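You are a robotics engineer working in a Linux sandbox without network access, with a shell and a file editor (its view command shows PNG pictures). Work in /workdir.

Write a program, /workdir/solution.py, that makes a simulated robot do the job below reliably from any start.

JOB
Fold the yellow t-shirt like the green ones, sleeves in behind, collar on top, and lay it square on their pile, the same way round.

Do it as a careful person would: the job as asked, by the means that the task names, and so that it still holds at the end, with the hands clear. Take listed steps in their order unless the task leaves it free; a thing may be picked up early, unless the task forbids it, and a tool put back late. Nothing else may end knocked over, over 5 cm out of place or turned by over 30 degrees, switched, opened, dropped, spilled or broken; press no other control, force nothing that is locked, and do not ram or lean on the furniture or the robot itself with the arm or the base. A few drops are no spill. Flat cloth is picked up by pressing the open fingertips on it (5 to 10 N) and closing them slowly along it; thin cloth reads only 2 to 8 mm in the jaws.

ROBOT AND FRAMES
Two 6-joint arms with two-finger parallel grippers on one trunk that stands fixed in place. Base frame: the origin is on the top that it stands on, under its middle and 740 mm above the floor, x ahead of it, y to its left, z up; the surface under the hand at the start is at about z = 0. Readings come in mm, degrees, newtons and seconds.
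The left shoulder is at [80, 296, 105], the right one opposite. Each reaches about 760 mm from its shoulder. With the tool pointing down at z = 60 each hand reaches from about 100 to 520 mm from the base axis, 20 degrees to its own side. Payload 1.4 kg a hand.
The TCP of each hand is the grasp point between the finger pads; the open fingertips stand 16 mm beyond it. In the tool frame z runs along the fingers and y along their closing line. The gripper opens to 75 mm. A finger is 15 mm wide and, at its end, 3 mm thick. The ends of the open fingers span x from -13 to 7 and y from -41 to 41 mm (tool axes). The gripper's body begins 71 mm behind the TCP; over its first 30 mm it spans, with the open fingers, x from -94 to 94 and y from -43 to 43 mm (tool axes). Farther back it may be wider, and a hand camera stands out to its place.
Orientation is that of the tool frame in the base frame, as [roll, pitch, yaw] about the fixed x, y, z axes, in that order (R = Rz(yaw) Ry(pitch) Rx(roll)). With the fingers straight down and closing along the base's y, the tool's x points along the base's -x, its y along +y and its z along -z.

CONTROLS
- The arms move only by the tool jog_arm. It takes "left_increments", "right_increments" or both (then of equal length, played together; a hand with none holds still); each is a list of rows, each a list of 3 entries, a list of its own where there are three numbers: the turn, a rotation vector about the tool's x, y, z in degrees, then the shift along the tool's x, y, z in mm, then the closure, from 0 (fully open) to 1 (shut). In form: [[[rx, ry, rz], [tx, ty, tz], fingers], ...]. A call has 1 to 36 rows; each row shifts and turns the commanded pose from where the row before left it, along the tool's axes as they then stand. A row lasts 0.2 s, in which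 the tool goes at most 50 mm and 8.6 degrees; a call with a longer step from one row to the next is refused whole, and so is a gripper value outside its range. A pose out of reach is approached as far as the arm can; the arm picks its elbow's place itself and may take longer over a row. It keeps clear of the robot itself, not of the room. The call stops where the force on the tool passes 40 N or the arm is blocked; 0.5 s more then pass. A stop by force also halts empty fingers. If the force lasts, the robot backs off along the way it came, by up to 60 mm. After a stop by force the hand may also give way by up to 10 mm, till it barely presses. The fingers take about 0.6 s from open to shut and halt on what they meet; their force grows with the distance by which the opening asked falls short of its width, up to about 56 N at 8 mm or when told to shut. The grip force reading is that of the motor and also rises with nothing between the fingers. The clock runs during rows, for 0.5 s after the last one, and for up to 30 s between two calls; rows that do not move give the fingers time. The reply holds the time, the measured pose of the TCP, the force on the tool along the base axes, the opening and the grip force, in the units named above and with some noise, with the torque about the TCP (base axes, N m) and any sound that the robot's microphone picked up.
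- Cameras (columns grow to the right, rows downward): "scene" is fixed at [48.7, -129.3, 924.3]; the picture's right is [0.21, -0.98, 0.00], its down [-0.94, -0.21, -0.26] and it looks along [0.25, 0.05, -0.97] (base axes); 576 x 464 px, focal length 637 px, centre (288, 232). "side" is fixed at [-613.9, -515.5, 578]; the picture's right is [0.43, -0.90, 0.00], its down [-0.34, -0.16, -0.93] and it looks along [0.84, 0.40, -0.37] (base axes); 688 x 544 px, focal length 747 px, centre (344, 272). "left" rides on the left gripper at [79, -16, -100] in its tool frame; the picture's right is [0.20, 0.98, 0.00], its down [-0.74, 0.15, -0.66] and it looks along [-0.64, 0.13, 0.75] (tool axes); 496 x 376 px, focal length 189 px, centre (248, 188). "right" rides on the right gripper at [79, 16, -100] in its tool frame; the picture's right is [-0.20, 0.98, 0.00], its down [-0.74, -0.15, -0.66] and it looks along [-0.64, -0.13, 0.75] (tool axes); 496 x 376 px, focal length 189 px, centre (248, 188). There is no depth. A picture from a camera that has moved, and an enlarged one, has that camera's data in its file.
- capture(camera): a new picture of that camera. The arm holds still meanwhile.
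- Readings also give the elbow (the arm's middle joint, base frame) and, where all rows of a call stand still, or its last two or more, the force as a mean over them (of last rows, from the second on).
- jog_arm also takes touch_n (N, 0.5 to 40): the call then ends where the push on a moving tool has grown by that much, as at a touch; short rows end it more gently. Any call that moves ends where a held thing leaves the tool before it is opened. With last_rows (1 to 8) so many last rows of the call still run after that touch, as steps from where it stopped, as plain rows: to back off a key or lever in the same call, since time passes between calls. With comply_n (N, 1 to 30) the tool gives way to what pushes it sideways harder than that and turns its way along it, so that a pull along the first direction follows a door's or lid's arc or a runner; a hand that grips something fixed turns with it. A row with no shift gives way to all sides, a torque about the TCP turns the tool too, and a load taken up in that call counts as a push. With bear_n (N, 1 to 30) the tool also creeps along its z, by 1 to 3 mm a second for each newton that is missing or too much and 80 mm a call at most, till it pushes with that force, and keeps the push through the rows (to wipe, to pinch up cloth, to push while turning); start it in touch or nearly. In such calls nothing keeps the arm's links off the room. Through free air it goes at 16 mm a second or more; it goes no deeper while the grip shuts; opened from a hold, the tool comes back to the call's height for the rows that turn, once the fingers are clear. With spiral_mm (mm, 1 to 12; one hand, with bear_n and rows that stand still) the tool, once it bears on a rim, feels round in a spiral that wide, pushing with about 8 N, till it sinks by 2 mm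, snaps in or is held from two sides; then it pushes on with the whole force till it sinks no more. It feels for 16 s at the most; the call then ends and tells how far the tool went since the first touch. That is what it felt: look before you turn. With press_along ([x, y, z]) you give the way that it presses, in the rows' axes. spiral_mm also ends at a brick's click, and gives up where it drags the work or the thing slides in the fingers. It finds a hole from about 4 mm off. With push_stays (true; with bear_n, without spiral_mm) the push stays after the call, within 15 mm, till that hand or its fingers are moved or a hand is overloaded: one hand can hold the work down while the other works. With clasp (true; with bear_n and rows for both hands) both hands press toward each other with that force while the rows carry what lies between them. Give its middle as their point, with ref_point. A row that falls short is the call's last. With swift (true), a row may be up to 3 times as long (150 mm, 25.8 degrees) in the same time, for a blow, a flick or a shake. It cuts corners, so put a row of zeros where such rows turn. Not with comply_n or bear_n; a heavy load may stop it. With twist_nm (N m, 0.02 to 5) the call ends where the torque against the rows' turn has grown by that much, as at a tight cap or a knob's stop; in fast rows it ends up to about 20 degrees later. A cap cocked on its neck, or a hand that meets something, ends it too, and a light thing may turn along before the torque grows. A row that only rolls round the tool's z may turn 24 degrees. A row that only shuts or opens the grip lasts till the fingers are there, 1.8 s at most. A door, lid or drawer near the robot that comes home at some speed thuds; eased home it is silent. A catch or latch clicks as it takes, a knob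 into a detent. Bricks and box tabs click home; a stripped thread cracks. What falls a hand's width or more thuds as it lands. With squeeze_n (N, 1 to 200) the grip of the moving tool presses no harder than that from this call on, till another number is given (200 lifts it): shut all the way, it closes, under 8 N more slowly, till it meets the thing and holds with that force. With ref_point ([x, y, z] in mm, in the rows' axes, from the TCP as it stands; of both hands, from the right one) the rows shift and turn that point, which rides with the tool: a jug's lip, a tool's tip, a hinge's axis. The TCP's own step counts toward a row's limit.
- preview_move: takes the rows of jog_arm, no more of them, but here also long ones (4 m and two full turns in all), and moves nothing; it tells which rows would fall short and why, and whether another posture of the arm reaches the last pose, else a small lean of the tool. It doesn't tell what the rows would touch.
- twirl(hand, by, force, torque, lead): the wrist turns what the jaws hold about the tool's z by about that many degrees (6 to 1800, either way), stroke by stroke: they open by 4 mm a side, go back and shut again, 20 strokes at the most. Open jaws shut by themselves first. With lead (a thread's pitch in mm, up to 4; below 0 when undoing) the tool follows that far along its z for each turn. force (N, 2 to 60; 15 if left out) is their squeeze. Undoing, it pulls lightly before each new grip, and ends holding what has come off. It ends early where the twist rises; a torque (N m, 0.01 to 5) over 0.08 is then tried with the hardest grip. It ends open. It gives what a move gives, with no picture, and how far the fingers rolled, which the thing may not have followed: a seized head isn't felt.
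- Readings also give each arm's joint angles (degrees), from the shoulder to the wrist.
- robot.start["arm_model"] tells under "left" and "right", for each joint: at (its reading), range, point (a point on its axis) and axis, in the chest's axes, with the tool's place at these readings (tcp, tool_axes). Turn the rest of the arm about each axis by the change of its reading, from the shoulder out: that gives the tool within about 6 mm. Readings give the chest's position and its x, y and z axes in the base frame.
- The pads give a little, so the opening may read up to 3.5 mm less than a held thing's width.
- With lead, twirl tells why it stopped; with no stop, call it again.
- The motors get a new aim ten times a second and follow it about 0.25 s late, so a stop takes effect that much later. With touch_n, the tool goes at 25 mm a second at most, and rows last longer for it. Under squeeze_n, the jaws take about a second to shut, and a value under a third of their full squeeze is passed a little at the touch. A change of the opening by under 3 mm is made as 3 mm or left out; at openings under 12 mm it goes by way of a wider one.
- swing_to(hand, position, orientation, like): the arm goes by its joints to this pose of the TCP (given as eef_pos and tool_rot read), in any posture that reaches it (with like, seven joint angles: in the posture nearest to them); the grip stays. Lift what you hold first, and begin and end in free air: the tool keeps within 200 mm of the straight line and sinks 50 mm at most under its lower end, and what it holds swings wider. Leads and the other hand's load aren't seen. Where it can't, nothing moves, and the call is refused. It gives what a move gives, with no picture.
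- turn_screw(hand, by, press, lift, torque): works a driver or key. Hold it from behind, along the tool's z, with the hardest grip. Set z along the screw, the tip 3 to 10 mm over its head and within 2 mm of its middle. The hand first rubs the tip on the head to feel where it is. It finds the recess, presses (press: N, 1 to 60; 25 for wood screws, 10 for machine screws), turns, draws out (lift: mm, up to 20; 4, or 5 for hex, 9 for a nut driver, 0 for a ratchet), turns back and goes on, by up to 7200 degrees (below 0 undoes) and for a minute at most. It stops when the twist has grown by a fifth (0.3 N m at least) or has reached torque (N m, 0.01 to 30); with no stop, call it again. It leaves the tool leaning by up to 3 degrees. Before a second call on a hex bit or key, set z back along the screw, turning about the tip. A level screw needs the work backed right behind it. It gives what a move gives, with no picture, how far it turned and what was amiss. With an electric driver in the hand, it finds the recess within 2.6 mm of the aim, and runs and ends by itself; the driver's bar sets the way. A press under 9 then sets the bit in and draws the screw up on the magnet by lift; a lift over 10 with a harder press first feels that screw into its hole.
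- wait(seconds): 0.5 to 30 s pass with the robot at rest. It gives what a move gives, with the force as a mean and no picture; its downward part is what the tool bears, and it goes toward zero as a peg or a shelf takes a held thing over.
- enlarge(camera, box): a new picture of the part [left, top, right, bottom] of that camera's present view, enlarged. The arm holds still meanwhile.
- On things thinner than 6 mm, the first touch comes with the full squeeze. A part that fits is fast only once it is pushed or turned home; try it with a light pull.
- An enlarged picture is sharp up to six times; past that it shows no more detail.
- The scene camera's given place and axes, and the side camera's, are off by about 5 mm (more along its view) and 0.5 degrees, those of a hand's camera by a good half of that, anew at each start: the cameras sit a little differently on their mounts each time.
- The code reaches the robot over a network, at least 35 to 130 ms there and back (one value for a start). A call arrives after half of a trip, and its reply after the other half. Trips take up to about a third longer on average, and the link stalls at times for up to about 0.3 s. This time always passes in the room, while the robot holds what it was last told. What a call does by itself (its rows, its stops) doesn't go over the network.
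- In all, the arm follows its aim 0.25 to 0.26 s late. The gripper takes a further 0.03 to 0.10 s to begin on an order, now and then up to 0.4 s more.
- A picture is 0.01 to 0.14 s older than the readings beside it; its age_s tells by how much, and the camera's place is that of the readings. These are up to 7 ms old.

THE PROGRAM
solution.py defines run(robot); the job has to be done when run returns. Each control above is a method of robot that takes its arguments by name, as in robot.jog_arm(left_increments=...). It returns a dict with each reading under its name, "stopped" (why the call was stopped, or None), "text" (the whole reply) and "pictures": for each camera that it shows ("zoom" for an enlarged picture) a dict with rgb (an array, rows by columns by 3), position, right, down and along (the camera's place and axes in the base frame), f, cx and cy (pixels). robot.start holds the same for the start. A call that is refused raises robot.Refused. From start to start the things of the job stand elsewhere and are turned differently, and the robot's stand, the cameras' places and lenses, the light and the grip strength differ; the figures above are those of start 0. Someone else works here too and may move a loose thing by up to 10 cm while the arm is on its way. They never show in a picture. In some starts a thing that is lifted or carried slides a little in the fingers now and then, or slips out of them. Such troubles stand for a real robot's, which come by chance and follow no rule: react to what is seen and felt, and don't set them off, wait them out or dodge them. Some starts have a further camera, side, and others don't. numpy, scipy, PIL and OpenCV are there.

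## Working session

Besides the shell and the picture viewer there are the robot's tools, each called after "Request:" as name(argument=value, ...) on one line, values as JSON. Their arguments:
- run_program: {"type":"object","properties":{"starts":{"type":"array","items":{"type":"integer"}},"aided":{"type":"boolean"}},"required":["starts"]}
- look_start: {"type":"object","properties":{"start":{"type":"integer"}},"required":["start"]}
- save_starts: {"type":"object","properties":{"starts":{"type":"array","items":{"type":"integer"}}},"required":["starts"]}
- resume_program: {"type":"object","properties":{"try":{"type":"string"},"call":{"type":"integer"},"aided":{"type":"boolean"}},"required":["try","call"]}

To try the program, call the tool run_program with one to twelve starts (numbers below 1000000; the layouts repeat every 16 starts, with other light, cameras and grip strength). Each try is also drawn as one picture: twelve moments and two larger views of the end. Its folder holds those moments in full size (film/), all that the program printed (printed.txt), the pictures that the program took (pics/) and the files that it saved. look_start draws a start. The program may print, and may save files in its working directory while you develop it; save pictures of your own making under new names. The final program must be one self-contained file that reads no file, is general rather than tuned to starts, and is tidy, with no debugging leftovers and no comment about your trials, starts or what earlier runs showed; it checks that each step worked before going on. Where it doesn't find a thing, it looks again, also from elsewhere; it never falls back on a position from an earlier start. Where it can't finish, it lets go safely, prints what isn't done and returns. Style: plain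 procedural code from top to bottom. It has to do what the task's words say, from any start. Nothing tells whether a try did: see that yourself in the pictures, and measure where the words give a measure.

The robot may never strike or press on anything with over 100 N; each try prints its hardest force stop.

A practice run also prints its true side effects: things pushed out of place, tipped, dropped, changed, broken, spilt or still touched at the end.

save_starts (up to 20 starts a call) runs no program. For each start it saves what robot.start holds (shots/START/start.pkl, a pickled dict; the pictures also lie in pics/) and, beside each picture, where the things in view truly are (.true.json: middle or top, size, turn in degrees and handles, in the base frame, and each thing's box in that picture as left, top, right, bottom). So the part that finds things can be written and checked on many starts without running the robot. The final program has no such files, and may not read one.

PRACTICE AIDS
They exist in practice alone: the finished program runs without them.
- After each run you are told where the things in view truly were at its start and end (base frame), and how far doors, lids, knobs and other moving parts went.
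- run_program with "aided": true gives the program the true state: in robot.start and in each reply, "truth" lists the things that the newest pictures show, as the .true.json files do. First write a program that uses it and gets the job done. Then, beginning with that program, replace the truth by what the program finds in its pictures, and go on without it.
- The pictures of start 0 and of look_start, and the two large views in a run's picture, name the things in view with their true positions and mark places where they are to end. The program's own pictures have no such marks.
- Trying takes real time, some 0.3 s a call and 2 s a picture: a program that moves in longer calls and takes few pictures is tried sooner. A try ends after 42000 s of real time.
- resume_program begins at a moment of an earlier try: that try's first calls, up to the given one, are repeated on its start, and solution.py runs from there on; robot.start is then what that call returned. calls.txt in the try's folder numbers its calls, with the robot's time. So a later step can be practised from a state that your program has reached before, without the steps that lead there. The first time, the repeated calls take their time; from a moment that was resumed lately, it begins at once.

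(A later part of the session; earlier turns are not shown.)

```bash
cd /workdir && cat parts/50_spread.py parts/60_fold.py
```

```text
# ---------------------------------------------------------------- spreading the shirt out
# The shirt is laid face down between the robot and the wall, with its hem toward the wall.

OUT = room["wall"][0][:2]
ALONG = -left_of(OUT)
MIDDLE, HEM, HEM_SPAN = 213.0, 430.0, 282.0
CHEST = np.array([260.0, 0.0])
PATIENCE = 1200.0


def spot(along, out):
    return along * ALONG + out * OUT


def scene_picture(robot):
    reply = robot.capture(camera="scene")
    told(reply)  # DEV
    return remounted(reply["pictures"]["scene"], room["scene error"])


def look(robot):
    """The yellow shirt as it lies; if the scene camera misses it, the right hand's camera looks round."""
    shirt = shirt_in(scene_picture(robot))
    if shirt is None:
        let_go(robot)
        shirt = shirt_in(scene_picture(robot))
    for along in (MIDDLE, MIDDLE + 250.0, MIDDLE - 200.0):
        if shirt is None:
            shirt = shirt_in(look_from(robot, view_of(spot(along, 200.0))))
    if shirt is None:
        raise Unfinished("the yellow t-shirt can't be seen")
    return shirt


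def face_up(shirt):
    return len(shirt["print"]) * CELL ** 2 > 300.0


def end_of(shirt, way):
    """The shirt's farthest end in a direction."""
    return shirt["points"][np.argmax(shirt["points"] @ way)]


def far_end(shirt, hold):
    """Of the ends that lie far from where the shirt was drawn to, the one most to the left."""
    distances = np.linalg.norm(shirt["outline"] - hold, axis=1)
    ends = shirt["outline"][(distances == ndimage.maximum_filter1d(distances, 21, mode="wrap")) & (distances > 0.78 * distances.max())]
    return ends[np.argmax(ends @ left_of(shirt["points"].mean(0) - hold))]


def by_hands(a, b):
    """Two places, each with the hand that is to take it."""
    return dict(zip(SIDE, sorted((a, b), key=lambda place: -place[1])))


def open_hem(shirt):
    """The hem's corners (hand -> corner) and the way from them to the collar, if the hem lies open; else None."""
    found, offsets = [], np.arange(-110.0, 111.0, 10.0)
    for turn in np.arange(-180.0, 180.0, 15.0):
        a, b = (end_of(shirt, toward(heading(OUT) + turn + k)) for k in (39.0, -39.0))
        if not 255.0 < np.linalg.norm(b - a) < 345.0:
            continue
        middle, axis = 0.5 * (a + b), -left_of(unit(b - a))
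        edge = edges_along(shirt["points"], middle, -left_of(axis), offsets)[:, 0]
        askew = np.abs(edges_along(shirt["points"], middle, axis, [50.0, 90.0, 130.0]) - [-153.0, 153.0])
        square = abs(turn) < 50.0 and (askew < 45.0).all() and shirt["area"] > 85000.0
        if not (np.abs(edge) < 35.0).all() or face_up(shirt) and (np.abs(frame_of(axis) @ (shirt["print"].mean(0) - middle) - CHEST) > 75.0).any():
            continue
        sewn = np.abs(edge).mean() < 18.0 and stitched(shirt, middle, axis, offsets, edge)
        if square or sewn:
            cost = np.abs(edge).mean() + 0.1 * min(abs(turn), 90.0) + (0.5 * askew.mean() if square else 130.0 - 0.25 * np.linalg.norm(b - a))
            found.append((cost - 45.0 * sewn, by_hands(a, b), axis))
    return min(found, key=lambda f: f[0])[1:] if found else None


def lies_flat(shirt):
    """The body's frame if the shirt lies spread out and face down where it can be folded, else None."""
    if shirt["area"] < 127000.0 or face_up(shirt):
        return None
    body = body_frame(shirt, -OUT)
    widths = np.diff(edges_along(shirt["points"], body["hem"], body["axis"], np.arange(40.0, 230.0, 20.0)))
    log("  flat", round(shirt["area"] / 1e3), round(body["width"]), round(body["length"]), np.abs(widths - body["width"]).max().round(), (body["hem"] @ np.array([ALONG, OUT]).T).round(), round(heading(-body["axis"])))  # DEV
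    in_place = abs(body["hem"] @ ALONG - MIDDLE) < 30.0 and abs(body["hem"] @ OUT - HEM) < 28.0 and -body["axis"] @ OUT > 0.985
    whole = 308.0 < body["width"] < 340.0 and 405.0 < body["length"] < 450.0 and (np.abs(widths - body["width"]) < 24.0).all()
    return body if in_place and whole else None


def take_ends(robot, shirt, ends):
    """Pinches the shirt just inside ends of it (hand -> end). False if a hand gets no hold.

    A hand that has caught several layers takes only the upper one instead, farther in."""
    inward = {h: unit(shirt["points"][np.linalg.norm(shirt["points"] - end, axis=1) < 60.0].mean(0) - end) for h, end in ends.items()}
    grips = grips_for({h: (end + 22.0 * inward[h], heading(inward[h]), 90.0) for h, end in ends.items()})
    if take_hold(robot, grips, inward) is None:
        return False
    thick = {h: changed(g, g[:2] + 18.0 * inward[h]) for h, g in grips.items() if last[h + "_finger_gap"] > 3.3}
    if thick:
        log("  THICK", list(thick))  # DEV
        let_go(robot, gap=36.0, hands=list(thick), stay=True)
    return not thick or take_hold(robot, thick, inward, gap=28.0) is not None


def take_loose_end(robot, shirt):
    """Pinches the loose end that lies over a heap at its deepest notch: lightly, and deeper if the hand stays empty.

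    One finger is set well past the end, so that it gathers the end instead of sliding over it."""
    sides = spatial.ConvexHull(shirt["outline"]).equations
    depths = -(shirt["outline"] @ sides[:, :2].T + sides[:, 2])
    notch = np.argmax(depths.min(1))
    inward = -sides[np.argmin(depths[notch]), :2]
    line = -left_of(toward(facing("right", shirt["outline"][notch])))
    for depth, past, z in ((15.0, 13.0, 25.0), (15.0, 13.0, 19.0), (12.0, 18.0, 13.0), (12.0, 13.0, 6.0)):
        xy = shirt["outline"][notch] + depth * inward + np.copysign(past, line @ inward) * line
        grips = grips_for({"right": (xy, heading(line), 45.0)}, z)
        if grips and pinch(robot, grips, {"right": inward}, gap=62.0, clear=50.0, press=False) and holds("right"):
            if move(robot, {"right": [changed(aim["right"], z=90.0)]}) and holds("right"):
                return True
        let_go(robot, gap=40.0, hands=["right"], stay=True)
    return False


def draw_out(robot):
    """Hangs the shirt from the right hand and lays it down long, so that its far end lies before the left hand."""
    ways = [(aim["right"][:2], max(aim["right"][2], 120.0)), (spot(235.0, 174.0), 420.0), (spot(172.0, 253.0), 510.0),
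            (spot(95.0, 360.0), 490.0), (spot(371.0, -21.0), 25.0)]
    return carry(robot, {"right": [held_at("right", xy, z) for xy, z in ways]}, 260.0)


def lay_by_diagonal(robot, shirt, way):
    """Draws a crumpled shirt out by one end after another, each time by the one that hung lowest, until it lies
    at its full length. Then it is hung between these two ends and laid down. It is first taken at its end toward way."""
    ends = [end_of(shirt, toward(heading(way) + turn)) for turn in (0.0, -60.0, 60.0, -120.0, 180.0)]
    for draws_left in (2, 1, 0):
        if not holds("right"):
            if not any(take_ends(robot, shirt, {"right": end}) for end in ends) or not draw_out(robot):
                return
            shirt = look(robot)
        lengths = np.linalg.norm(shirt["outline"] - aim["right"][:2], axis=1)
        ends = [shirt["outline"][np.argmax(lengths)]]
        log("  drawn", last["time"], round(lengths.max()))  # DEV
        if lengths.max() > 412.0 or not draws_left:
            return lay_by_ends(robot, shirt, {"left": ends[0]})
        let_go(robot, hands=["right"], stay=True)


def span():
    return np.linalg.norm(measured("left")[:2] - measured("right")[:2])


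def abreast(width, *places):
    """Routes that keep the hands side by side, a width apart, through places (way out from the robot, height)."""
    return leaned_apart({h: [held_at(h, spot(MIDDLE - 0.5 * s * width, out), z) for out, z in places] for h, s in SIDE.items()})


def swung_round(routes):
    """The routes with a way into them on which the hands swing round each other instead of closing in."""
    now, then = (np.array([poses[hand][:3] for hand in SIDE]) for poses in (aim, {h: route[0] for h, route in routes.items()}))
    lines = [(ends[0] - ends[1])[:2] for ends in (now, then)]
    lead = {hand: [] for hand in SIDE}
    for s in (0.2, 0.45, 0.7):
        middle = (1.0 - s) * now.mean(0) + s * then.mean(0)
        half = 0.5 * np.linalg.norm(lines, axis=1) @ [1.0 - s, s] * toward(heading(lines[0]) + s * wrap(heading(lines[1]) - heading(lines[0])))
        for hand, side in SIDE.items():
            lead[hand].append(held_at(hand, middle[:2] + side * half, middle[2]))
    return {hand: poses + routes[hand] for hand, poses in leaned_apart(lead).items()}


def lay_by_ends(robot, shirt, ends):
    """Takes ends of the shirt (hand -> end), hangs it taut between the hands and lays it down toward the robot."""
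    if not take_ends(robot, shirt, ends):
        return
    width = np.clip(span() - 20.0, 220.0, 410.0)
    if not carry(robot, swung_round(abreast(width, (275.0, 300.0), (400.0, 380.0), (420.0, 360.0))), 240.0, rest=2):
        return
    lag = width - span()
    while width < 400.0 and width - span() < lag + 16.0:
        width += 20.0
        if not carry(robot, abreast(width, (420.0, 360.0)), 120.0):
            return
        log("  widen", round(width), round(span()))  # DEV
    width = min(width, span() + lag)
    routes = abreast(width, (395.0, 340.0))
    if carry(robot, {h: routes[h] + end for h, end in abreast(width - 20.0, (115.0, 22.0)).items()}, 260.0):
        let_go(robot)


def lay_by_hem(robot, corners, axis):
    """Hangs the shirt from its hem's corners (hand -> corner) and lays it down away from the robot."""
    inward = {h: unit(unit(corners[OTHER[h]] - corners[h]) + axis) for h in SIDE}
    held = take_hold(robot, grips_for({h: (corners[h] + 22.0 * inward[h], heading(axis), 90.0) for h in SIDE}), inward)
    if held is None:
        return
    if not carry(robot, swung_round(abreast(HEM_SPAN, (250.0, 400.0), (75.0, 480.0))), 260.0, rest=2):
        return
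    routes = abreast(HEM_SPAN, (HEM - 420.0, 450.0), (HEM - 36.0, 48.0), (HEM - 16.0, 12.0))
    for hand, route in routes.items():
        hold = held[hand][0]
        for pose in route[1:]:
            pose[2] += hold[2] + max(droop_of(hand, pose) - droop_of(hand, hold), 0.0)
    if carry(robot, routes, 260.0):
        let_go(robot, {hand: 8.0 * OUT - 12.0 * side * ALONG for hand, side in SIDE.items()})


def turn_over(robot, shirt):
    """Turns a spread shirt over like a page: it is hung by its left side and laid down toward the right."""
    body = body_frame(shirt, -OUT)
    station, offset = on_sleeve(shirt, body, -1.0)
    if not take_ends(robot, shirt, {"left": end_of(shirt, OUT - ALONG), "right": places_on(body, station, -offset)}):
        return
    length = span() - 10.0
    ways = ((70.0, 200.0), (45.0, 440.0), (60.0, 380.0), (MIDDLE + 130.0, 30.0))
    routes = {"left": [held_at("left", spot(along, HEM - 25.0), z) for along, z in ways],
              "right": [held_at("right", spot(along + 15.0, HEM - 25.0 - length), z + 25.0 * (z > 100.0)) for along, z in ways]}
    if carry(robot, leaned_apart(routes), 260.0):
        let_go(robot)


def next_ends(shirt, lay):
    """The two ends by which a shirt that lies partly open is to be hung after a lay of some kind.

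    The sleeves are sought, since the hem falls open below them."""
    left, right = (end_of(shirt, -side * ALONG - 0.4 * OUT) for side in SIDE.values())
    if lay in ("hem", "turn"):
        return {"left": left, "right": right}
    apex = end_of(shirt, OUT)
    near, far = sorted((left, right), key=lambda end: np.linalg.norm(end - apex))
    return by_hands(apex, near if lay != "diagonal" and np.linalg.norm(near - apex) > 245.0 else far)


def spread_out(robot):
    """Brings the shirt to lie flat and face down. Returns how it is seen and its body's frame."""
    lays = ["none"]
    while last["time"] < PATIENCE:
        shirt = look(robot)
        body = lies_flat(shirt)
        log("LOOK", last["time"], "area", round(shirt["area"] / 1e3), "print", len(shirt["print"]), lays)  # DEV
        if body:
            return shirt, body
        stuck = lays.count("hem") - lays.count("turn") > 3
        hem = None if holds("right") or stuck or lays[-2:] == ["hem", "hem"] else open_hem(shirt)
        if lays[-1] == "hem" and face_up(shirt) and shirt["area"] > 100000.0:
            lays.append("turn")
            turn_over(robot, shirt)
        elif hem:
            lays.append("hem")
            lay_by_hem(robot, *hem)
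        elif len(lays) > 1 and not stuck and lays.count("ends") < (5 if shirt["area"] > 90000.0 else 2) and shirt["area"] > 60000.0:
            lay_by_ends(robot, shirt, next_ends(shirt, lays[-1]))
            lays.append("ends")
        elif shirt["area"] < 34000.0 and len(lays) < 3 and not face_up(shirt) and not holds("right") and take_loose_end(robot, shirt):
            lays.append("diagonal")
            if draw_out(robot):
                shirt = look(robot)
                lay_by_ends(robot, shirt, {"left": far_end(shirt, aim["right"][:2])})
        else:
            lay_by_diagonal(robot, shirt, OUT if lays[-1] == "diagonal" else -OUT if lays[-1] == "hem" else ALONG)
            lays = ["none", "drawn", "diagonal"]
        let_go(robot)
    raise Unfinished("the t-shirt would not spread out flat")


# ---------------------------------------------------------------- folding
# The shirt lies face down. Its sides are folded in with their sleeves, and its shoulders are then laid on its hem.

SHORT = 20.0
FLIP_SPIN = {"left": 70.0, "right": -65.0}


def crease_at(stations):
    """How far from the middle line the sides are folded: the hem stays wider than the shoulders that are to lie on it."""
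    return 92.0 - 0.026 * stations


def places_on(body, stations, offsets):
    """Places at stations along the body's middle line and offsets to the left of it."""
    return body["hem"] + np.stack(np.broadcast_arrays(stations, offsets), -1) @ frame_of(body["axis"])


def side_edge(shirt, body, side, stations):
    """How far from the body's middle line the cloth ends on one side (1 left of the axis, -1 right)."""
    return np.nan_to_num(side * edges_along(shirt["points"], body["hem"], body["axis"], stations)[:, int(side > 0)])


def hem_edge(shirt, body, offset):
    """The station at which the cloth begins, at an offset to the left of the body's middle line."""
    starts = edges_along(shirt["points"], body["hem"], -left_of(body["axis"]), np.array([-6.0, 0.0, 6.0]) - offset)[:, 0]
    return np.median(np.nan_to_num(starts))


def near_hem(shirt, body, side, more=0.0):
    """The place on one side's edge that lies a finger's width from the hem, or more: its station and its offset."""
    offset = side_edge(shirt, body, side, [28.0])[0]
    station = np.clip(hem_edge(shirt, body, side * (offset - 20.0)) + 18.0, 5.0, 60.0) + more
    return station, side_edge(shirt, body, side, [station])[0]


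def on_sleeve(shirt, body, side):
    """The place on one sleeve's edge by which it takes the shoulder along: its station and its offset."""
    stations = np.arange(275.0, 345.0, 5.0)
    offsets = side_edge(shirt, body, side, stations)
    near_mast = np.maximum(140.0 - np.linalg.norm(places_on(body, stations, side * (offsets - 10.0)), axis=1), 0.0)
    best = np.argmax(offsets + 0.6 * stations - 5.0 * near_mast)
    return stations[best], offsets[best]


def followed(body, side, before, after):
    """The body's frame, turned about the collar as far as a fold on one side has dragged the edge on the other."""
    stations, out = np.arange(20.0, 230.0, 10.0), -side * left_of(body["axis"])
    edge = places_on(body, stations, -side * side_edge(before, body, -side, stations))
    shifts = reach_past(after, edge, out) / (1.0 - stations / 460.0)
    hem = body["hem"] + (np.nanmedian(shifts) if np.isfinite(shifts).sum() > 3 else 0.0) * out
    return {**body, "hem": hem, "axis": unit(places_on(body, 460.0, 0.0) - hem)}


def draw_to_crease(robot, before, body, side, places):
    """Draws a held flap on until its fold lies on the crease; each hand minds the part of it that is nearest."""
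    stations, out = np.arange(20.0, 380.0, 10.0), side * left_of(body["axis"])
    for first in (True, False, False):
        shirt = shirt_in(scene_picture(robot), least=0.05)
        past = np.full(len(stations), np.nan)
        if shirt:
            past = reach_past(shirt, places_on(followed(body, side, before, shirt), stations, side * crease_at(stations)), out)
        more = {}
        for hand, (station, _) in places.items():
            mine = np.isfinite(past) & (np.abs(stations - station - 20.0) < 85.0)
            more[hand] = np.clip(1.8 * np.median(past[mine]), -8.0, 36.0) if mine.sum() > 2 else SHORT * first
        log("  past", last["time"], np.nan_to_num(past[::2], nan=99).round().astype(int).tolist(), np.round(list(more.values())))  # DEV
        if not first and max(more.values()) < 8.0:
            break
        if not carry(robot, {h: [changed(aim[h], aim[h][:2] - more[h] * out, aim[h][2] - 8.0 * first)] for h in places}, 80.0, rest=1):
            return False
    return True


def to_fold_in(shirt, body, side):
    """The places on one side's edge by which it has to be folded in: hand -> (station, offset)."""
    stations = np.arange(15.0, body["length"] - 30.0, 5.0)
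    offsets = side_edge(shirt, body, side, stations)
    excess = offsets - crease_at(stations)
    log("STRIP", last["time"], side, offsets[::4].round().astype(int).tolist(), excess.max().round())  # DEV
    if np.percentile(excess, 30.0) > 40.0:
        droop = droop_of("left", places_on(body, 20.0, side * (offsets[0] - 20.0)))
        return {"left": near_hem(shirt, body, side, 1.7 * droop), "right": on_sleeve(shirt, body, side)}
    k = np.argmax(excess)
    return {"left" if stations[k] < 200.0 else "right": (stations[k], offsets[k])} if excess[k] > 20.0 else {}


def fold_in(robot, shirt, body, side, places):
    """Folds one side's edge in over the back. places: hand -> (station, offset) on that edge.

    A sleeve that is held low is also drawn toward the hem, which brings its shoulder in.
    An edge that is pinched askew is turned as its mirror image will lie."""
    out = side * left_of(body["axis"])
    wishes = {h: (places_on(body, station, side * (offset - 20.0)), heading(out), 30.0) for h, (station, offset) in places.items()}
    held = take_hold(robot, grips_for(wishes), {hand: -out for hand in places}, dict.fromkeys(places, 20.0))
    if held is None:
        return
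    routes = {}
    for hand, (station, offset) in places.items():
        hold, depth = held[hand]
        beyond, sleeve = offset - crease_at(station), station > 260.0
        step = -max(2.0 * (beyond - depth) - SHORT * (1.8 if sleeve else 1.0), beyond + 4.0) * out
        if sleeve:
            routes[hand] = arc(hand, hold, step - 0.3 * max(340.0 - station, 0.0) * body["axis"], 22.0, 0.42, 30.0)
        else:
            askew = wrap(heading(closing_line(hand, hold, out)) - heading(out))
            routes[hand] = arc(hand, hold, step, 18.0, 0.42, 30.0, np.clip(-2.0 * askew, hold[5] - 95.0, hold[5] + 95.0))
    if carry(robot, routes, 140.0) and draw_to_crease(robot, shirt, body, side, places):
        let_go(robot, {hand: -18.0 * out for hand in places}, gap=20.0)


def fold_sides(robot, shirt, body):
    """Folds both sides with their sleeves in behind. Returns the strip as it is seen and its frame, or None if it is not straight."""
    for folds_left in range(5, -1, -1):
        side, places = max(((side, to_fold_in(shirt, body, side)) for side in (-1.0, 1.0)), key=lambda wish: len(wish[1]))
        if not places or not folds_left:
            break
        fold_in(robot, shirt, body, side, places)
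        before, shirt = shirt, look(robot)
        body = followed(body, side, before, shirt)
    stations = np.arange(200.0, 370.0, 10.0)
    width = np.median(side_edge(shirt, body, -1.0, stations) + side_edge(shirt, body, 1.0, stations))
    return (shirt, body) if not places and width > FOLDED[1] - 38.0 else None


def corner_ways(axis, degrees):
    """For each hand the way out of its corner of the collar's end, so far round from the axis toward that hand."""
    aside = -np.sign(left_of(axis) @ ALONG) * left_of(axis)
    return {hand: toward(degrees) @ [axis, side * aside] for hand, side in SIDE.items()}


def take_corners(robot, corners, ways, depths, lean=0.0, least=0.0, aside=0.0):
    """Pinches two corners (hand -> corner), each along its way out; the left hand makes room for the right.

    With the hands leaned outward, their outer fingers scoop up the lowest layer too."""
    held = {}
    for hand in SIDE:
        grips = grips_for({hand: (corners[hand] - depths[hand] * ways[hand], heading(ways[hand]), 0.0)}, 2.0)
        grips = grips and {hand: within_reach(hand, tipped(hand, grips[hand], ways[hand], lean))[0]}
        hold = take_hold(robot, grips, {hand: -ways[hand]}, {hand: depths[hand]}, depths[hand] + 16.0, least, aside)
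        if hold is None:
            return None
        held[hand] = hold[hand][0]
        if hand == "left" and not carry(robot, {hand: [changed(held[hand], z=20.0, tilt=50.0, lean=-8.0)]}, 200.0):
            return None
    return held


def fold_over(robot, strip, body):
    """Lifts the strip by its shoulders, which draws the hem within easy reach, and lays them on the hem's corners.

    Returns for each hand the place on its side's edge that lies a finger's width from the hem; None if it has failed."""
    axis, across = body["axis"], left_of(body["axis"])
    corners = {hand: end_of(strip, way) for hand, way in corner_ways(axis, 65.0).items()}
    held = take_corners(robot, {h: corners[h] + 10.0 * (axis + s * across) for h, s in SIDE.items()}, corner_ways(axis, 45.0), dict.fromkeys(SIDE, 28.0), 6.0, 2.4)
    if held is None:
        return None

    def routes_by(*steps):
        return leaned_apart({h: [carried(h, hold, hold[:2] + step - 3.0 * SIDE[h] * across, z, turn=share * FLIP_SPIN[h]) for step, z, share in steps]
                             for h, hold in held.items()})

    if not carry(robot, routes_by((0.0, 40.0, 0.0), (10.0 * axis, 120.0, 0.25), (10.0 * axis, 200.0, 0.45)), 170.0):
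        return None
    show("  lifted")  # DEV
    shirt = shirt_in(scene_picture(robot), least=0.05) or strip
    lower = {"hem": places_on(body, np.mean([hem_edge(shirt, body, offset) for offset in (-45.0, 0.0, 45.0)]), 0.0), "axis": axis}
    stations = np.arange(15.0, 70.0, 10.0)
    middle = 0.5 * np.median(side_edge(shirt, lower, 1.0, stations) - side_edge(shirt, lower, -1.0, stations))
    step = places_on(lower, -3.0, middle + 6.0) - np.mean(list(corners.values()), axis=0)
    hems = {h: places_on(lower, *np.multiply(near_hem(shirt, lower, -s), [1.0, -s])) for h, s in SIDE.items()}
    log("HALF", last["time"], round(lower["hem"] @ OUT), round(middle), (frame_of(axis) @ step).round(), [((c - body["hem"]) @ frame_of(axis).T).round() for c in corners.values()], [((v[:2] - body["hem"]) @ frame_of(axis).T).round() for v in held.values()], [near_hem(shirt, lower, s) for s in (-1., 1.)])  # DEV
    laying = ((170.0, 200.0, 0.55), (85.0, 135.0, 0.8), (25.0, 70.0, 1.0), (0.0, 36.0, 1.0))
    if not set_down(robot, routes_by(*[(step + back * axis, z, share) for back, z, share in laying]), 170.0):
        return None
    show("  half")  # DEV
    let_go(robot, {hand: 26.0 * way for hand, way in corner_ways(-axis, 35.0).items()}, gap=20.0)
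    return hems


def is_neat(box):
    """Whether a shirt that lies folded on the table is of about the right size and square."""
    return (np.abs(box["size"] - FOLDED + [8.0, 4.0]) < [24.0, 26.0]).all() and box["fill"] > 0.88 and box["out"] < 20.0


def fold_up(robot, shirt, body):
    """Folds the flat shirt. Returns how it is seen then, with its box and its hem's corners; None if it is not neat."""
    strip = fold_sides(robot, shirt, body)
    if strip is None:
        return None
    shirt, body = strip
    for _ in range(2):
        hems = fold_over(robot, shirt, body)
        shirt = look(robot)
        box = box_of(shirt, -body["axis"])
        boxed(box)  # DEV
        if box["size"][0] < body["length"] - 30.0:
            break
    return {**shirt, **box, "hems": hems} if hems and is_neat(box) else None
```

```bash
cd /workdir && cat parts/65_slide.py parts/70_stack.py parts/80_job.py
```

```text
# ---------------------------------------------------------------- bringing the pile within reach
# A pile that stands too far off for the left hand is slid nearer with two fingertips, and put back afterwards.
# It runs straight when it is pushed square to an edge, or by a corner along its diagonal.

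FAR, NEAR = 792.0, 752.0


def left_reach(middle, axis):
    """How far the left hand has to reach to lay a shirt on a pile that stands so."""
    return max(reach("left", middle + np.array(place) @ frame_of(axis)) for place in ((-105.0, 62.0), (75.0, 62.0)))


def push_for(middle, axis, step, lead):
    """How to slide a pile by a step, with the fingertips leading by about so many degrees: a cost and the first touch."""
    way, frame = unit(step), frame_of(axis)
    beside, line = np.outer([27.0, -27.0], left_of(way)), frame @ way + 1e-6
    a, b = middle + beside + np.outer(((-0.5 * np.sign(line) * FOLDED - beside @ frame.T) / line).max(1), way)
    leads, rolls, flips = np.array([(k, roll, flip) for k in np.arange(-35.0, 26.0, 5.0) for roll in np.arange(-18.0, 19.0, 3.0) for flip in (0.0, 180.0)]).T
    turns = Rot.from_euler("ZXY", np.stack([np.full(len(leads), heading(a - b) - 90.0), rolls, -leads], 1), degrees=True)
    axes = (turns * Rot.from_rotvec(np.outer(flips, UP), degrees=True)).as_matrix() @ DOWN
    poses = [pose_of("right", np.array([*(0.5 * (a + b) + shift), 20.0]), axes, max(opening(np.linalg.norm(a - b)), 0.0))
             for shift in (-10.0 * way, -55.0 * way, step)]
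    cost = np.abs(lead - leads) + 0.15 * np.minimum(leads + 15.0, 0.0) ** 2 + 0.25 * rolls ** 2 + 0.02 * np.abs(poses[0][:, 5])
    cost -= 20.0 * np.minimum(np.min([slack("right", some) for some in poses], axis=0), 0.0)
    return cost.min(), poses[0][np.argmin(cost)]


def steps_home(pile, home):
    """The two pushes, square to its edges, that bring the pile to its home, in their better order; and their cost."""
    steps = [way * ((home - pile["middle"]) @ way) for way in frame_of(pile["axis"])]
    steps = [step for step in steps if np.linalg.norm(step) > 14.0]
    orders = [(sum(push_for(pile["middle"] + sum(order[:k]), pile["axis"], step, 15.0)[0] for k, step in enumerate(order)), order)
              for order in (steps, steps[::-1])]
    return min(orders, key=lambda order: order[0])


def step_nearer(pile):
    """The step that brings the pile within the left hand's reach: along its diagonal, or else across, which shears it more."""
    middle, axis, found = pile["middle"], pile["axis"], []
    for degrees, cost in ((36.0, 0.0), (90.0, 150.0)):
        way = toward(heading(axis) + degrees)
        step = way * next((k for k in np.arange(20.0, 250.0, 10.0) if left_reach(middle + k * way, axis) < NEAR), 250.0)
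        cost += push_for(middle, axis, step, 5.0)[0] + 3.0 * steps_home({**pile, "middle": middle + step}, middle)[0]
        found.append((cost + 0.5 * np.linalg.norm(step), step))
    return min(found, key=lambda f: f[0])[1]


def slide_pile(robot, middle, axis, step, lead):
    """Slides the pile by a step and returns where that has put its middle.

    The fingertips feel for the table and then keep just above it, at the lowest shirt."""
    touch = push_for(middle, axis, step, lead)[1]
    axes, way = axes_of("right", touch)[0], unit(step)
    front = max(22.0 * axes[:2, 2] @ way / axes[2, 2], 0.0)
    run_up, length = front + 32.0, np.linalg.norm(step) - front

    def at(along, z, lag=0.0):
        xy = touch[:2] + along * way
        return pose_of("right", np.array([*xy, z + droop_of("right", xy)]) + lag, axes, touch[6])

    if not move(robot, {"right": route_to("right", at(-run_up, 40.0), 130.0)}, speed=300.0):
        return middle
    lag = np.append(0.5 * (aim["right"] - measured("right"))[:2], 0.0)
    move(robot, {"right": [at(-run_up, -10.0, lag)]}, speed=50.0)
    show("  felt", ["right"])  # DEV
    height, lag[2] = min(measured("right")[2] - at(-run_up, 0.0)[2], 10.0) + 3.0, 2.0
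    stations = np.linspace(15.0 - run_up, length, int((length + run_up) / 20.0) + 1)
    for along in [-run_up, *stations]:
        if not move(robot, {"right": [at(along, height, lag)]}, speed=120.0):
            break
        log("   ", round(along), (measured("right") - at(along, height))[:6].round().astype(int).tolist(), lag.round(), np.round(last["right_force"]))  # DEV
        off = (at(along, height) - measured("right"))[:3]
        lag = np.clip(lag + 0.6 * off + min(off[2] + 2.0, 0.0) * UP, -22.0, 22.0)
    along = (measured("right") - touch)[:2] @ way
    log("  slid", round(along + front), "of", round(length + front), "front", round(front), "lead", round(-np.degrees(np.arctan(axes[:2, 2] @ way / axes[2, 2]))), measured("right")[:3].round())  # DEV
    move(robot, {"right": [at(along - 25.0, 30.0), at(along - 25.0, 130.0)]})
    return middle + max(along + front, 0.0) * way


# ---------------------------------------------------------------- onto the pile
# The folded shirt is hung by the corners of its collar's end and laid on the pile, crease first.

CORNER = 80.0
STRETCH = {"left": np.array([-4.0, 9.0]), "right": np.array([5.0, -21.0])}
SIDE_SEEN = 7.0


def view_of(xy, aside=(0.0, 0.0), radius=165.0):
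    """The pose from which the right hand's camera sees all round a place, as nearly from above it, or so far aside, as it can."""
    steps = np.arange(-200.0, 201.0, 40.0)
    over = xy + aside
    ranges = (over[0] + steps, over[1] + steps, np.arange(230.0, 451.0, 55.0), np.arange(15.0, 76.0, 15.0), np.arange(-45.0, 46.0, 15.0),
              np.arange(-105.0, 106.0, 35.0), (opening(14.0),))
    poses = np.stack(np.meshgrid(*ranges, indexing="ij"), -1).reshape(-1, 7)
    axes, lens = axes_of("right", poses), room["right lens"]
    rim = np.array([[*(xy + radius * toward(a)), PILE_TOP] for a in np.arange(0.0, 360.0, 30.0)])
    pixels, depth = project(lens, (rim - poses[:, None, :3]) @ axes)
    column, row = np.abs(pixels[..., 0] - lens["cx"]), pixels[..., 1] - lens["cy"]
    seen = (depth > 50.0) & (column < lens["cx"] - 20.0) & (row > 15.0 - lens["cy"]) & (row < np.minimum(1.3 * column - 55.0, 70.0))
    sight = poses[:, :3] + axes @ lens["position"] - [*over, PILE_TOP]
    cost = 25.0 * (~seen).sum(1) + np.degrees(np.arccos(sight[:, 2] / np.linalg.norm(sight, axis=1)))
    poses = poses[np.argsort(cost + 0.02 * np.abs(poses[:, 5]) + 0.05 * np.abs(poses[:, 4]))[:10000]]
    return poses[np.argmax(slack("right", poses) >= 4.0)]


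def look_from(robot, pose):
    """A picture of the right hand's camera from a pose."""
    move(robot, {"right": route_to("right", pose, 150.0)}, speed=300.0, rest=2)
    reply = robot.capture(camera="right")
    told(reply)  # DEV
    return reply["pictures"]["right"]


def set_right(robot, middle, axis):
    """The pile's middle as the right hand finds it from close above the right corner of its crease, or None."""
    to_middle, found = PILE_CORNER @ frame_of(axis), None
    axes = Rot.from_euler("z", heading(axis) - 90.0, degrees=True).as_matrix() @ DOWN
    for _ in range(3):
        pose = pose_of("right", np.array([*(middle - 0.5 * to_middle), PILE_TOP + 50.0]), axes, opening(14.0))
        corner = pile_corner(look_from(robot, tipped("right", pose, -to_middle, 25.0)), measured("right")[:3], axis)
        log("  corner", corner is not None and (frame_of(axis) @ (corner + to_middle - middle)).round())  # DEV
        if corner is None or np.linalg.norm(corner + to_middle - middle) > 100.0:
            break
        found, guess, middle = corner + to_middle, middle, corner + to_middle
        if np.linalg.norm(found - guess) < 30.0:
            break
    return found


def find_pile(robot, *guesses):
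    """The pile, with the pose from which it was seen from above."""
    for guess in guesses + (spot(590.0, 60.0), spot(600.0, -130.0), spot(600.0, 250.0), spot(400.0, 100.0)):
        for _ in range(3):
            pose = view_of(guess)
            picture, tips = look_from(robot, pose), measured("right")[:3]
            pile = pile_in(picture, tips)
            if pile is None:
                break
            if pile["sure"] and np.linalg.norm(pile["middle"] - guess) < 70.0:
                closer = pile_in(picture, tips, set_right(robot, pile["middle"], pile["axis"]))
                return {**(closer if closer["sure"] else pile), "view": pose}
            guess = pile["middle"]
    raise Unfinished("the pile of green t-shirts can't be seen")


def holds_at(hand, seam, point, axis, slant):
    """Poses that hold a corner of the collar's end while the shirt trails from it at a slant; and their costs.

    seam is the line, in the tool's axes, along which the cloth leaves the fingers; it may bend about this line."""
    poses = np.array([[*point, tilt, lean, 0.0, 1.0] for tilt in np.arange(-20.0, 111.0, 4.0) for lean in np.arange(-12.0, 61.0, 4.0)])
    down, inward = -np.array([*toward(slant)[1] * axis, toward(slant)[0]]), np.array([*-SIDE[hand] * left_of(axis), 0.0])
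    ahead, along = frame_of(toward(CORNER)) @ [down, inward]
    seen = along @ axes_of(hand, poses)
    poses[:, 5] = np.clip(wrap(np.degrees(np.arctan2(seen[:, 1], seen[:, 0])) - heading(seam)), -135.0, 25.0)
    poses = np.vstack([changed(np.zeros(7), spin=roll) + poses for roll in (0.0, 15.0, 30.0)])
    axes = axes_of(hand, poses)
    off = axes @ seam - along
    cost = (off ** 2).sum(1) - axes[:, :, 2] @ (0.5 * ahead - {"left": 0.3, "right": 1.6}[hand] * UP)
    cost -= 3.0 * np.minimum(slack(hand, poses) - 1.0, 0.0)
    best = np.argsort(cost)[np.arange(30) ** 2]
    return poses[best], cost[best]


def best_pair(left, right):
    """Of poses with costs for the left hand and for the right, the best two that keep the arms apart."""
    i, j = np.indices((len(left[0]), len(right[0]))).reshape(2, -1)
    best = np.argmin(left[1][i] + right[1][j] - 0.1 * np.minimum(arms_apart(left[0][i], right[0][j]) - 32.0, 0.0))
    return {"left": left[0][i[best]], "right": right[0][j[best]]}


def laying_routes(held, box, pile):
    """Routes that hang the folded shirt from its collar's end, and lay it on the pile, crease first.

    The crease is set down a little beyond its place and drawn there, so that the shirt lies taut."""
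    axis, middle = pile["axis"], pile["middle"] + 4.0 * left_of(pile["axis"])
    places = {h: frame_of(box["axis"]) @ (hold[:2] - box["middle"]) + STRETCH[h] for h, hold in held.items()}
    length = 0.5 * (box["size"][0] + places["left"][0] + places["right"][0])
    farthest = max(reach("left", middle + (places["left"] - [back, 0.0]) @ frame_of(axis)) for back in (0.0, length))
    beyond = np.array([-12.0, 7.0]) @ frame_of(axis)
    middle = middle - np.clip(farthest - 780.0, 0.0, 14.0) * toward(facing("left", middle))
    turn, low, high = wrap(heading(axis) - heading(box["axis"])), PILE_TOP + 30.0, PILE_TOP + length + 25.0
    ways = corner_ways(box["axis"], CORNER)
    seams = {h: -SIDE[h] * left_of(ways[h]) @ axes_of(h, hold)[0, :2] for h, hold in held.items()}

    def step(at, way, back, z, slant):
        spots = {h: at + (places[h] - [back, 0.0]) @ frame_of(way) for h in SIDE}
        return best_pair(*(holds_at(h, seams[h], [*xy, max(z, low + 0.45 * droop_of(h, xy))], way, slant) for h, xy in spots.items()))

    pairs = [{"left": aim["left"], "right": changed(held["right"], z=24.0)}, step(box["middle"], box["axis"], 35.0, 100.0, 45.0),
             step(box["middle"], box["axis"], 120.0, 175.0, 0.0)]
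    pairs += [step((1.0 - s) * box["middle"] + s * (middle + beyond), toward(heading(box["axis"]) + s * turn), back, high, 0.0)
              for s, back in ((0.0, 150.0), (0.5, 150.0), (1.0, length + 6.0))]
    pairs += [step(middle + share * beyond, axis, share * length, low + rise * (high - low), slant)
              for share, rise, slant in ((1.01, 0.82, 0.0), (0.57, 0.52, 25.0), (0.19, 0.16, 60.0), (0.0, 0.0, 80.0))]
    return {h: [pair[h] for pair in pairs] for h in SIDE}


def take_pack(robot, pack, farther):
    """Pinches the folded shirt at the two corners where its shoulders lie on its hem, with all their layers."""
    axis, ways = pack["axis"], corner_ways(pack["axis"], CORNER)
    frame, corners, depths = {"hem": pack["middle"], "axis": axis}, {}, {}
    for hand, side in SIDE.items():
        hem = frame_of(axis) @ (pack["hems"][hand] - pack["middle"])
        station = np.clip(hem[0] - 3.0, 0.5 * pack["size"][0] - 68.0, 0.5 * pack["size"][0] - 35.0) - farther
        edge = side_edge(pack, frame, side, [station])[0]
        corners[hand], depths[hand] = places_on(frame, station, side * edge), np.clip(edge - side * hem[1] + 32.0, 36.0, 52.0)
        log("  holds", hand, hem.round(), round(station), round(edge))  # DEV
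    return take_corners(robot, corners, ways, depths, 14.0, 3.3, -10.0 * axis)


def lift_pack(robot, pack, pile):
    """Raises the folded shirt by its collar's end. Returns the rest of its way to the pile, or None.

    If its hem stays behind on the table, the shoulders are laid back on it and it is taken anew."""
    for farther in (0.0, 10.0, 20.0):
        held = take_pack(robot, pack, farther)
        routes = held and laying_routes(held, pack, pile)
        if held and carry(robot, {h: route[:3] for h, route in routes.items()}, 200.0):
            seen = shirt_in(scene_picture(robot), least=0.05)
            behind = seen and ((seen["points"] - 0.5 * (held["left"] + held["right"])[:2]) @ pack["axis"]).max()
            show("  raised"); log("  left behind", behind)  # DEV
            if seen is None or behind < -12.0:
                return {h: route[3:] for h, route in routes.items()}
            lows = {h: changed(hold, z=32.0, tilt=routes[h][1][3]) for h, hold in held.items()}
            set_down(robot, {h: [routes[h][1], changed(low, z=50.0), low] for h, low in lows.items()}, 150.0)
            let_go(robot, {h: 22.0 * way for h, way in corner_ways(pack["axis"], CORNER).items()})
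        shirt = look(robot)
        pack = {**pack, **shirt, **box_of(shirt, pack["axis"])}
        boxed(pack)  # DEV
        if not is_neat(pack):
            break
    return None


def lay_on_pile(robot, pack, pile):
    """Carries the folded shirt to the pile and lays it down there. False if the hands lose it or get no hold."""
    routes = lift_pack(robot, pack, pile)
    if routes is None or not carry(robot, {h: route[:3] for h, route in routes.items()}, 200.0, rest=1):
        return False
    show("  hung"); peek(robot)  # DEV
    if not set_down(robot, {h: route[3:] for h, route in routes.items()}, 150.0):
        return False
    show("  laid"); peek(robot)  # DEV
    away = {"left": -40.0 * toward(facing("left", aim["left"])), "right": 14.0 * corner_ways(pile["axis"], CORNER)["right"]}
    let_go(robot, away, gap=28.0, stay=True)
    let_go(robot, hands=["left"])
    return True


def offset_on(shirt, pile):
    """How far the shirt is shifted along and across the pile, and how far it is turned on it."""
    return frame_of(pile["axis"]) @ (shirt["middle"] - pile["middle"]), wrap(heading(shirt["axis"]) - heading(pile["axis"]))


def shirt_on(robot, pile):
    """The yellow shirt with its box, and how far the green shows beyond that, as seen from above the pile; or None."""
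    picture = drooped(look_from(robot, pile["view"]), measured("right")[:3], pile["droop"])
    shirt = shirt_in(picture, PILE_TOP + 16.0)
    if shirt is None:
        return None
    box, (colours, shown) = box_of(shirt, pile["axis"]), sample(picture, GRID, PILE_TOP)
    green = GRID[ndimage.binary_opening(np.logical_and(*green_mask(colours, shown & on_table(GRID))))]
    beyond = (np.abs((green - box["middle"]) @ frame_of(box["axis"]).T) - 0.5 * box["size"]).max(1)
    return {**shirt, **box, "green": np.sort(np.append(np.zeros(80), beyond[beyond < 140.0]))[-80]}


def sticks_out(robot, pile):
    """Whether anything of the shirt hangs out on the pile's right side, which the view from above hides."""
    shirt = shirt_in(look_from(robot, view_of(pile["middle"], np.array([40.0, -190.0]) @ frame_of(pile["axis"]))), PILE_TOP + 16.0)
    if shirt: boxed(box_of(shirt, pile["axis"])); log("SIDEVIEW", round(box_of(shirt, pile["axis"])["out"]))  # DEV
    return shirt is not None and box_of(shirt, pile["axis"])["out"] > 20.0


def fault_of(shirt, pile, tolerance=24.0):
    """What is wrong with the way the shirt lies on the pile, or None. Its edges may be off the pile's by tolerance."""
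    if shirt is None or np.linalg.norm(shirt["middle"] - pile["middle"]) > 100.0:
        return "the t-shirt is not on the pile"
    (shift, turn), excess = offset_on(shirt, pile), np.abs(shirt["size"] - FOLDED - [0.0, SIDE_SEEN])
    boxed(shirt); log("FINAL", shift.round(), round(turn), shirt["size"].round(), "green", round(shirt["green"]))  # DEV
    to_collar = frame_of(shirt["axis"]) @ (shirt["middle"] - shirt["print"].mean(0)) if face_up(shirt) else np.zeros(2)
    if to_collar[0] < 10.0 or abs(turn) > 20.0:
        return "the t-shirt is not the same way round as the others"
    if (excess > 21.0).any() or shirt["fill"] < 0.86 or shirt["out"] > 16.0 or abs(to_collar[1]) > 24.0:
        return "the t-shirt is not folded neatly to the size of the others"
    if (np.abs(shift) + 0.5 * excess > tolerance).any() or abs(turn) > 0.35 * tolerance:
        return "the t-shirt does not lie square on the pile"
    return "the green t-shirts show beside the yellow one" if shirt["green"] > 30.0 else None


def take_off(robot, shirt, pile):
    """Lifts the shirt off the pile, as far as it lies on it, and draws it out on the table."""
    local = (shirt["points"] - pile["middle"]) @ frame_of(pile["axis"]).T
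    inside = ndimage.binary_erosion(shirt["mask"], iterations=10)[shirt["mask"]]
    above = inside & (np.abs(local) < 0.5 * FOLDED - 35.0).all(1)
    if above.any():
        xy = shirt["points"][above][np.argmax(local[above] @ [1.0, -1.0])]
        grips = grips_for({"right": (xy, facing("right", xy) + 90.0, 45.0)}, PILE_TOP + 10.0)
        if take_hold(robot, grips, {"right": -pile["axis"]}) and carry(robot, {"right": [held_at("right", xy, 400.0)]}, 200.0):
            draw_out(robot)


def bring_near(robot):
    """Finds the pile and, if the left hand can't reach over it, slides it nearer. Returns it as it stands then."""
    pile = room["pile"] = find_pile(robot, *([room["pile"]["middle"]] if "pile" in room else []))
    room.setdefault("home", pile)
    for _ in range(3):
        if left_reach(pile["middle"], pile["axis"]) > FAR:
            log("STEP", step_nearer(pile).round())  # DEV
            room["pile"] = {**pile, "middle": slide_pile(robot, pile["middle"], pile["axis"], step_nearer(pile), 5.0)}
            pile = room["pile"] = find_pile(robot, room["pile"]["middle"])
    let_go(robot)
    return pile


def from_home():
    return np.linalg.norm(room["pile"]["middle"] - room["home"]["middle"]) if "home" in room else 0.0


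def put_back(robot, shirt):
    """Slides the pile back to where it stood. A shirt that lies neatly on it shows where it gets to, and is returned as seen there."""
    home = room["home"]
    for tolerance in (24.0, 36.0, 42.0):
        if from_home() < tolerance:
            break
        pile, middle, before = room["pile"], room["pile"]["middle"], shirt
        for step in steps_home(pile, home["middle"])[1]:
            log("STEP", step.round())  # DEV
            middle = slide_pile(robot, middle, pile["axis"], step, 20.0)
        room["pile"] = {**home, "middle": middle, "axis": pile["axis"]}
        shirt = before and shirt_on(robot, room["pile"])
        if shirt:
            room["pile"]["middle"] = pile["middle"] + shirt["middle"] - before["middle"]
            room["pile"]["axis"] = toward(heading(pile["axis"]) + heading(shirt["axis"]) - heading(before["axis"]))
        log("BACK", last["time"], (room["pile"]["middle"] - home["middle"]).round())  # DEV
    return shirt


def stack_up(robot, pack):
    """Puts the folded shirt on the pile, and the pile back in its place if it lies well.

    Returns the shirt as it is seen then, and what is wrong with it."""
    pile = bring_near(robot)
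    if not lay_on_pile(robot, pack, pile):
        let_go(robot)
    shirt = shirt_on(robot, pile)
    fault = fault_of(shirt, pile)
    if fault is None and sticks_out(robot, pile):
        fault = "a part of the t-shirt sticks out"
    if fault is None:
        shirt = put_back(robot, shirt)
        fault = fault_of(shirt, room["pile"], 32.0)
    return shirt, fault


# ---------------------------------------------------------------- the job

def get_ready(robot):
    """Takes in how the arms and the cameras stand, and clears the view of the table."""
    last.update(robot.start)
    for hand in SIDE:
        aim[hand] = measured(hand)
    pictures = robot.start["pictures"]
    room["scene error"] = scene_error(pictures["scene"])
    room["side"] = pictures.get("side")  # DEV
    axes, picture = axes_of("right", aim["right"])[0], pictures["right"]
    room["right lens"] = {**picture, "position": (np.asarray(picture["position"], float) - aim["right"][:3]) @ axes,
                          **{k: np.asarray(picture[k], float) @ axes for k in ("right", "down", "along")}}
    let_go(robot)


def do_job(robot):
    """Spreads, folds and stacks the shirt; begins again from the table while the result is not neat."""
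    fault = "the t-shirt is not folded"
    while last["time"] < PATIENCE:
        pack = fold_up(robot, *spread_out(robot))
        if pack is None:
            log("BAD FOLD", last["time"])  # DEV
            continue
        shirt, fault = stack_up(robot, pack)
        log("FAULT", last["time"], fault)  # DEV
        if AGAIN and not room.get("again"): room["again"] = fault = "again"  # DEV
        if fault is None:
            return
        if last["time"] > PATIENCE - 250.0:
            break
        if shirt:
            take_off(robot, shirt, room["pile"])
        if not holds("right"):
            let_go(robot)
    raise Unfinished(fault)


def run(robot):
    get_ready(robot)
    try:
        do_job(robot)
        print("The t-shirt lies folded on the pile.")
    except Unfinished as why:
        log("UNFINISHED", why)  # DEV
        print("Not done:", why)
        let_go(robot)
        if "home" in room:
            put_back(robot, None)
    if from_home() > 48.0:
        print("Not done: the pile is not back in its place")
    let_go(robot)
```

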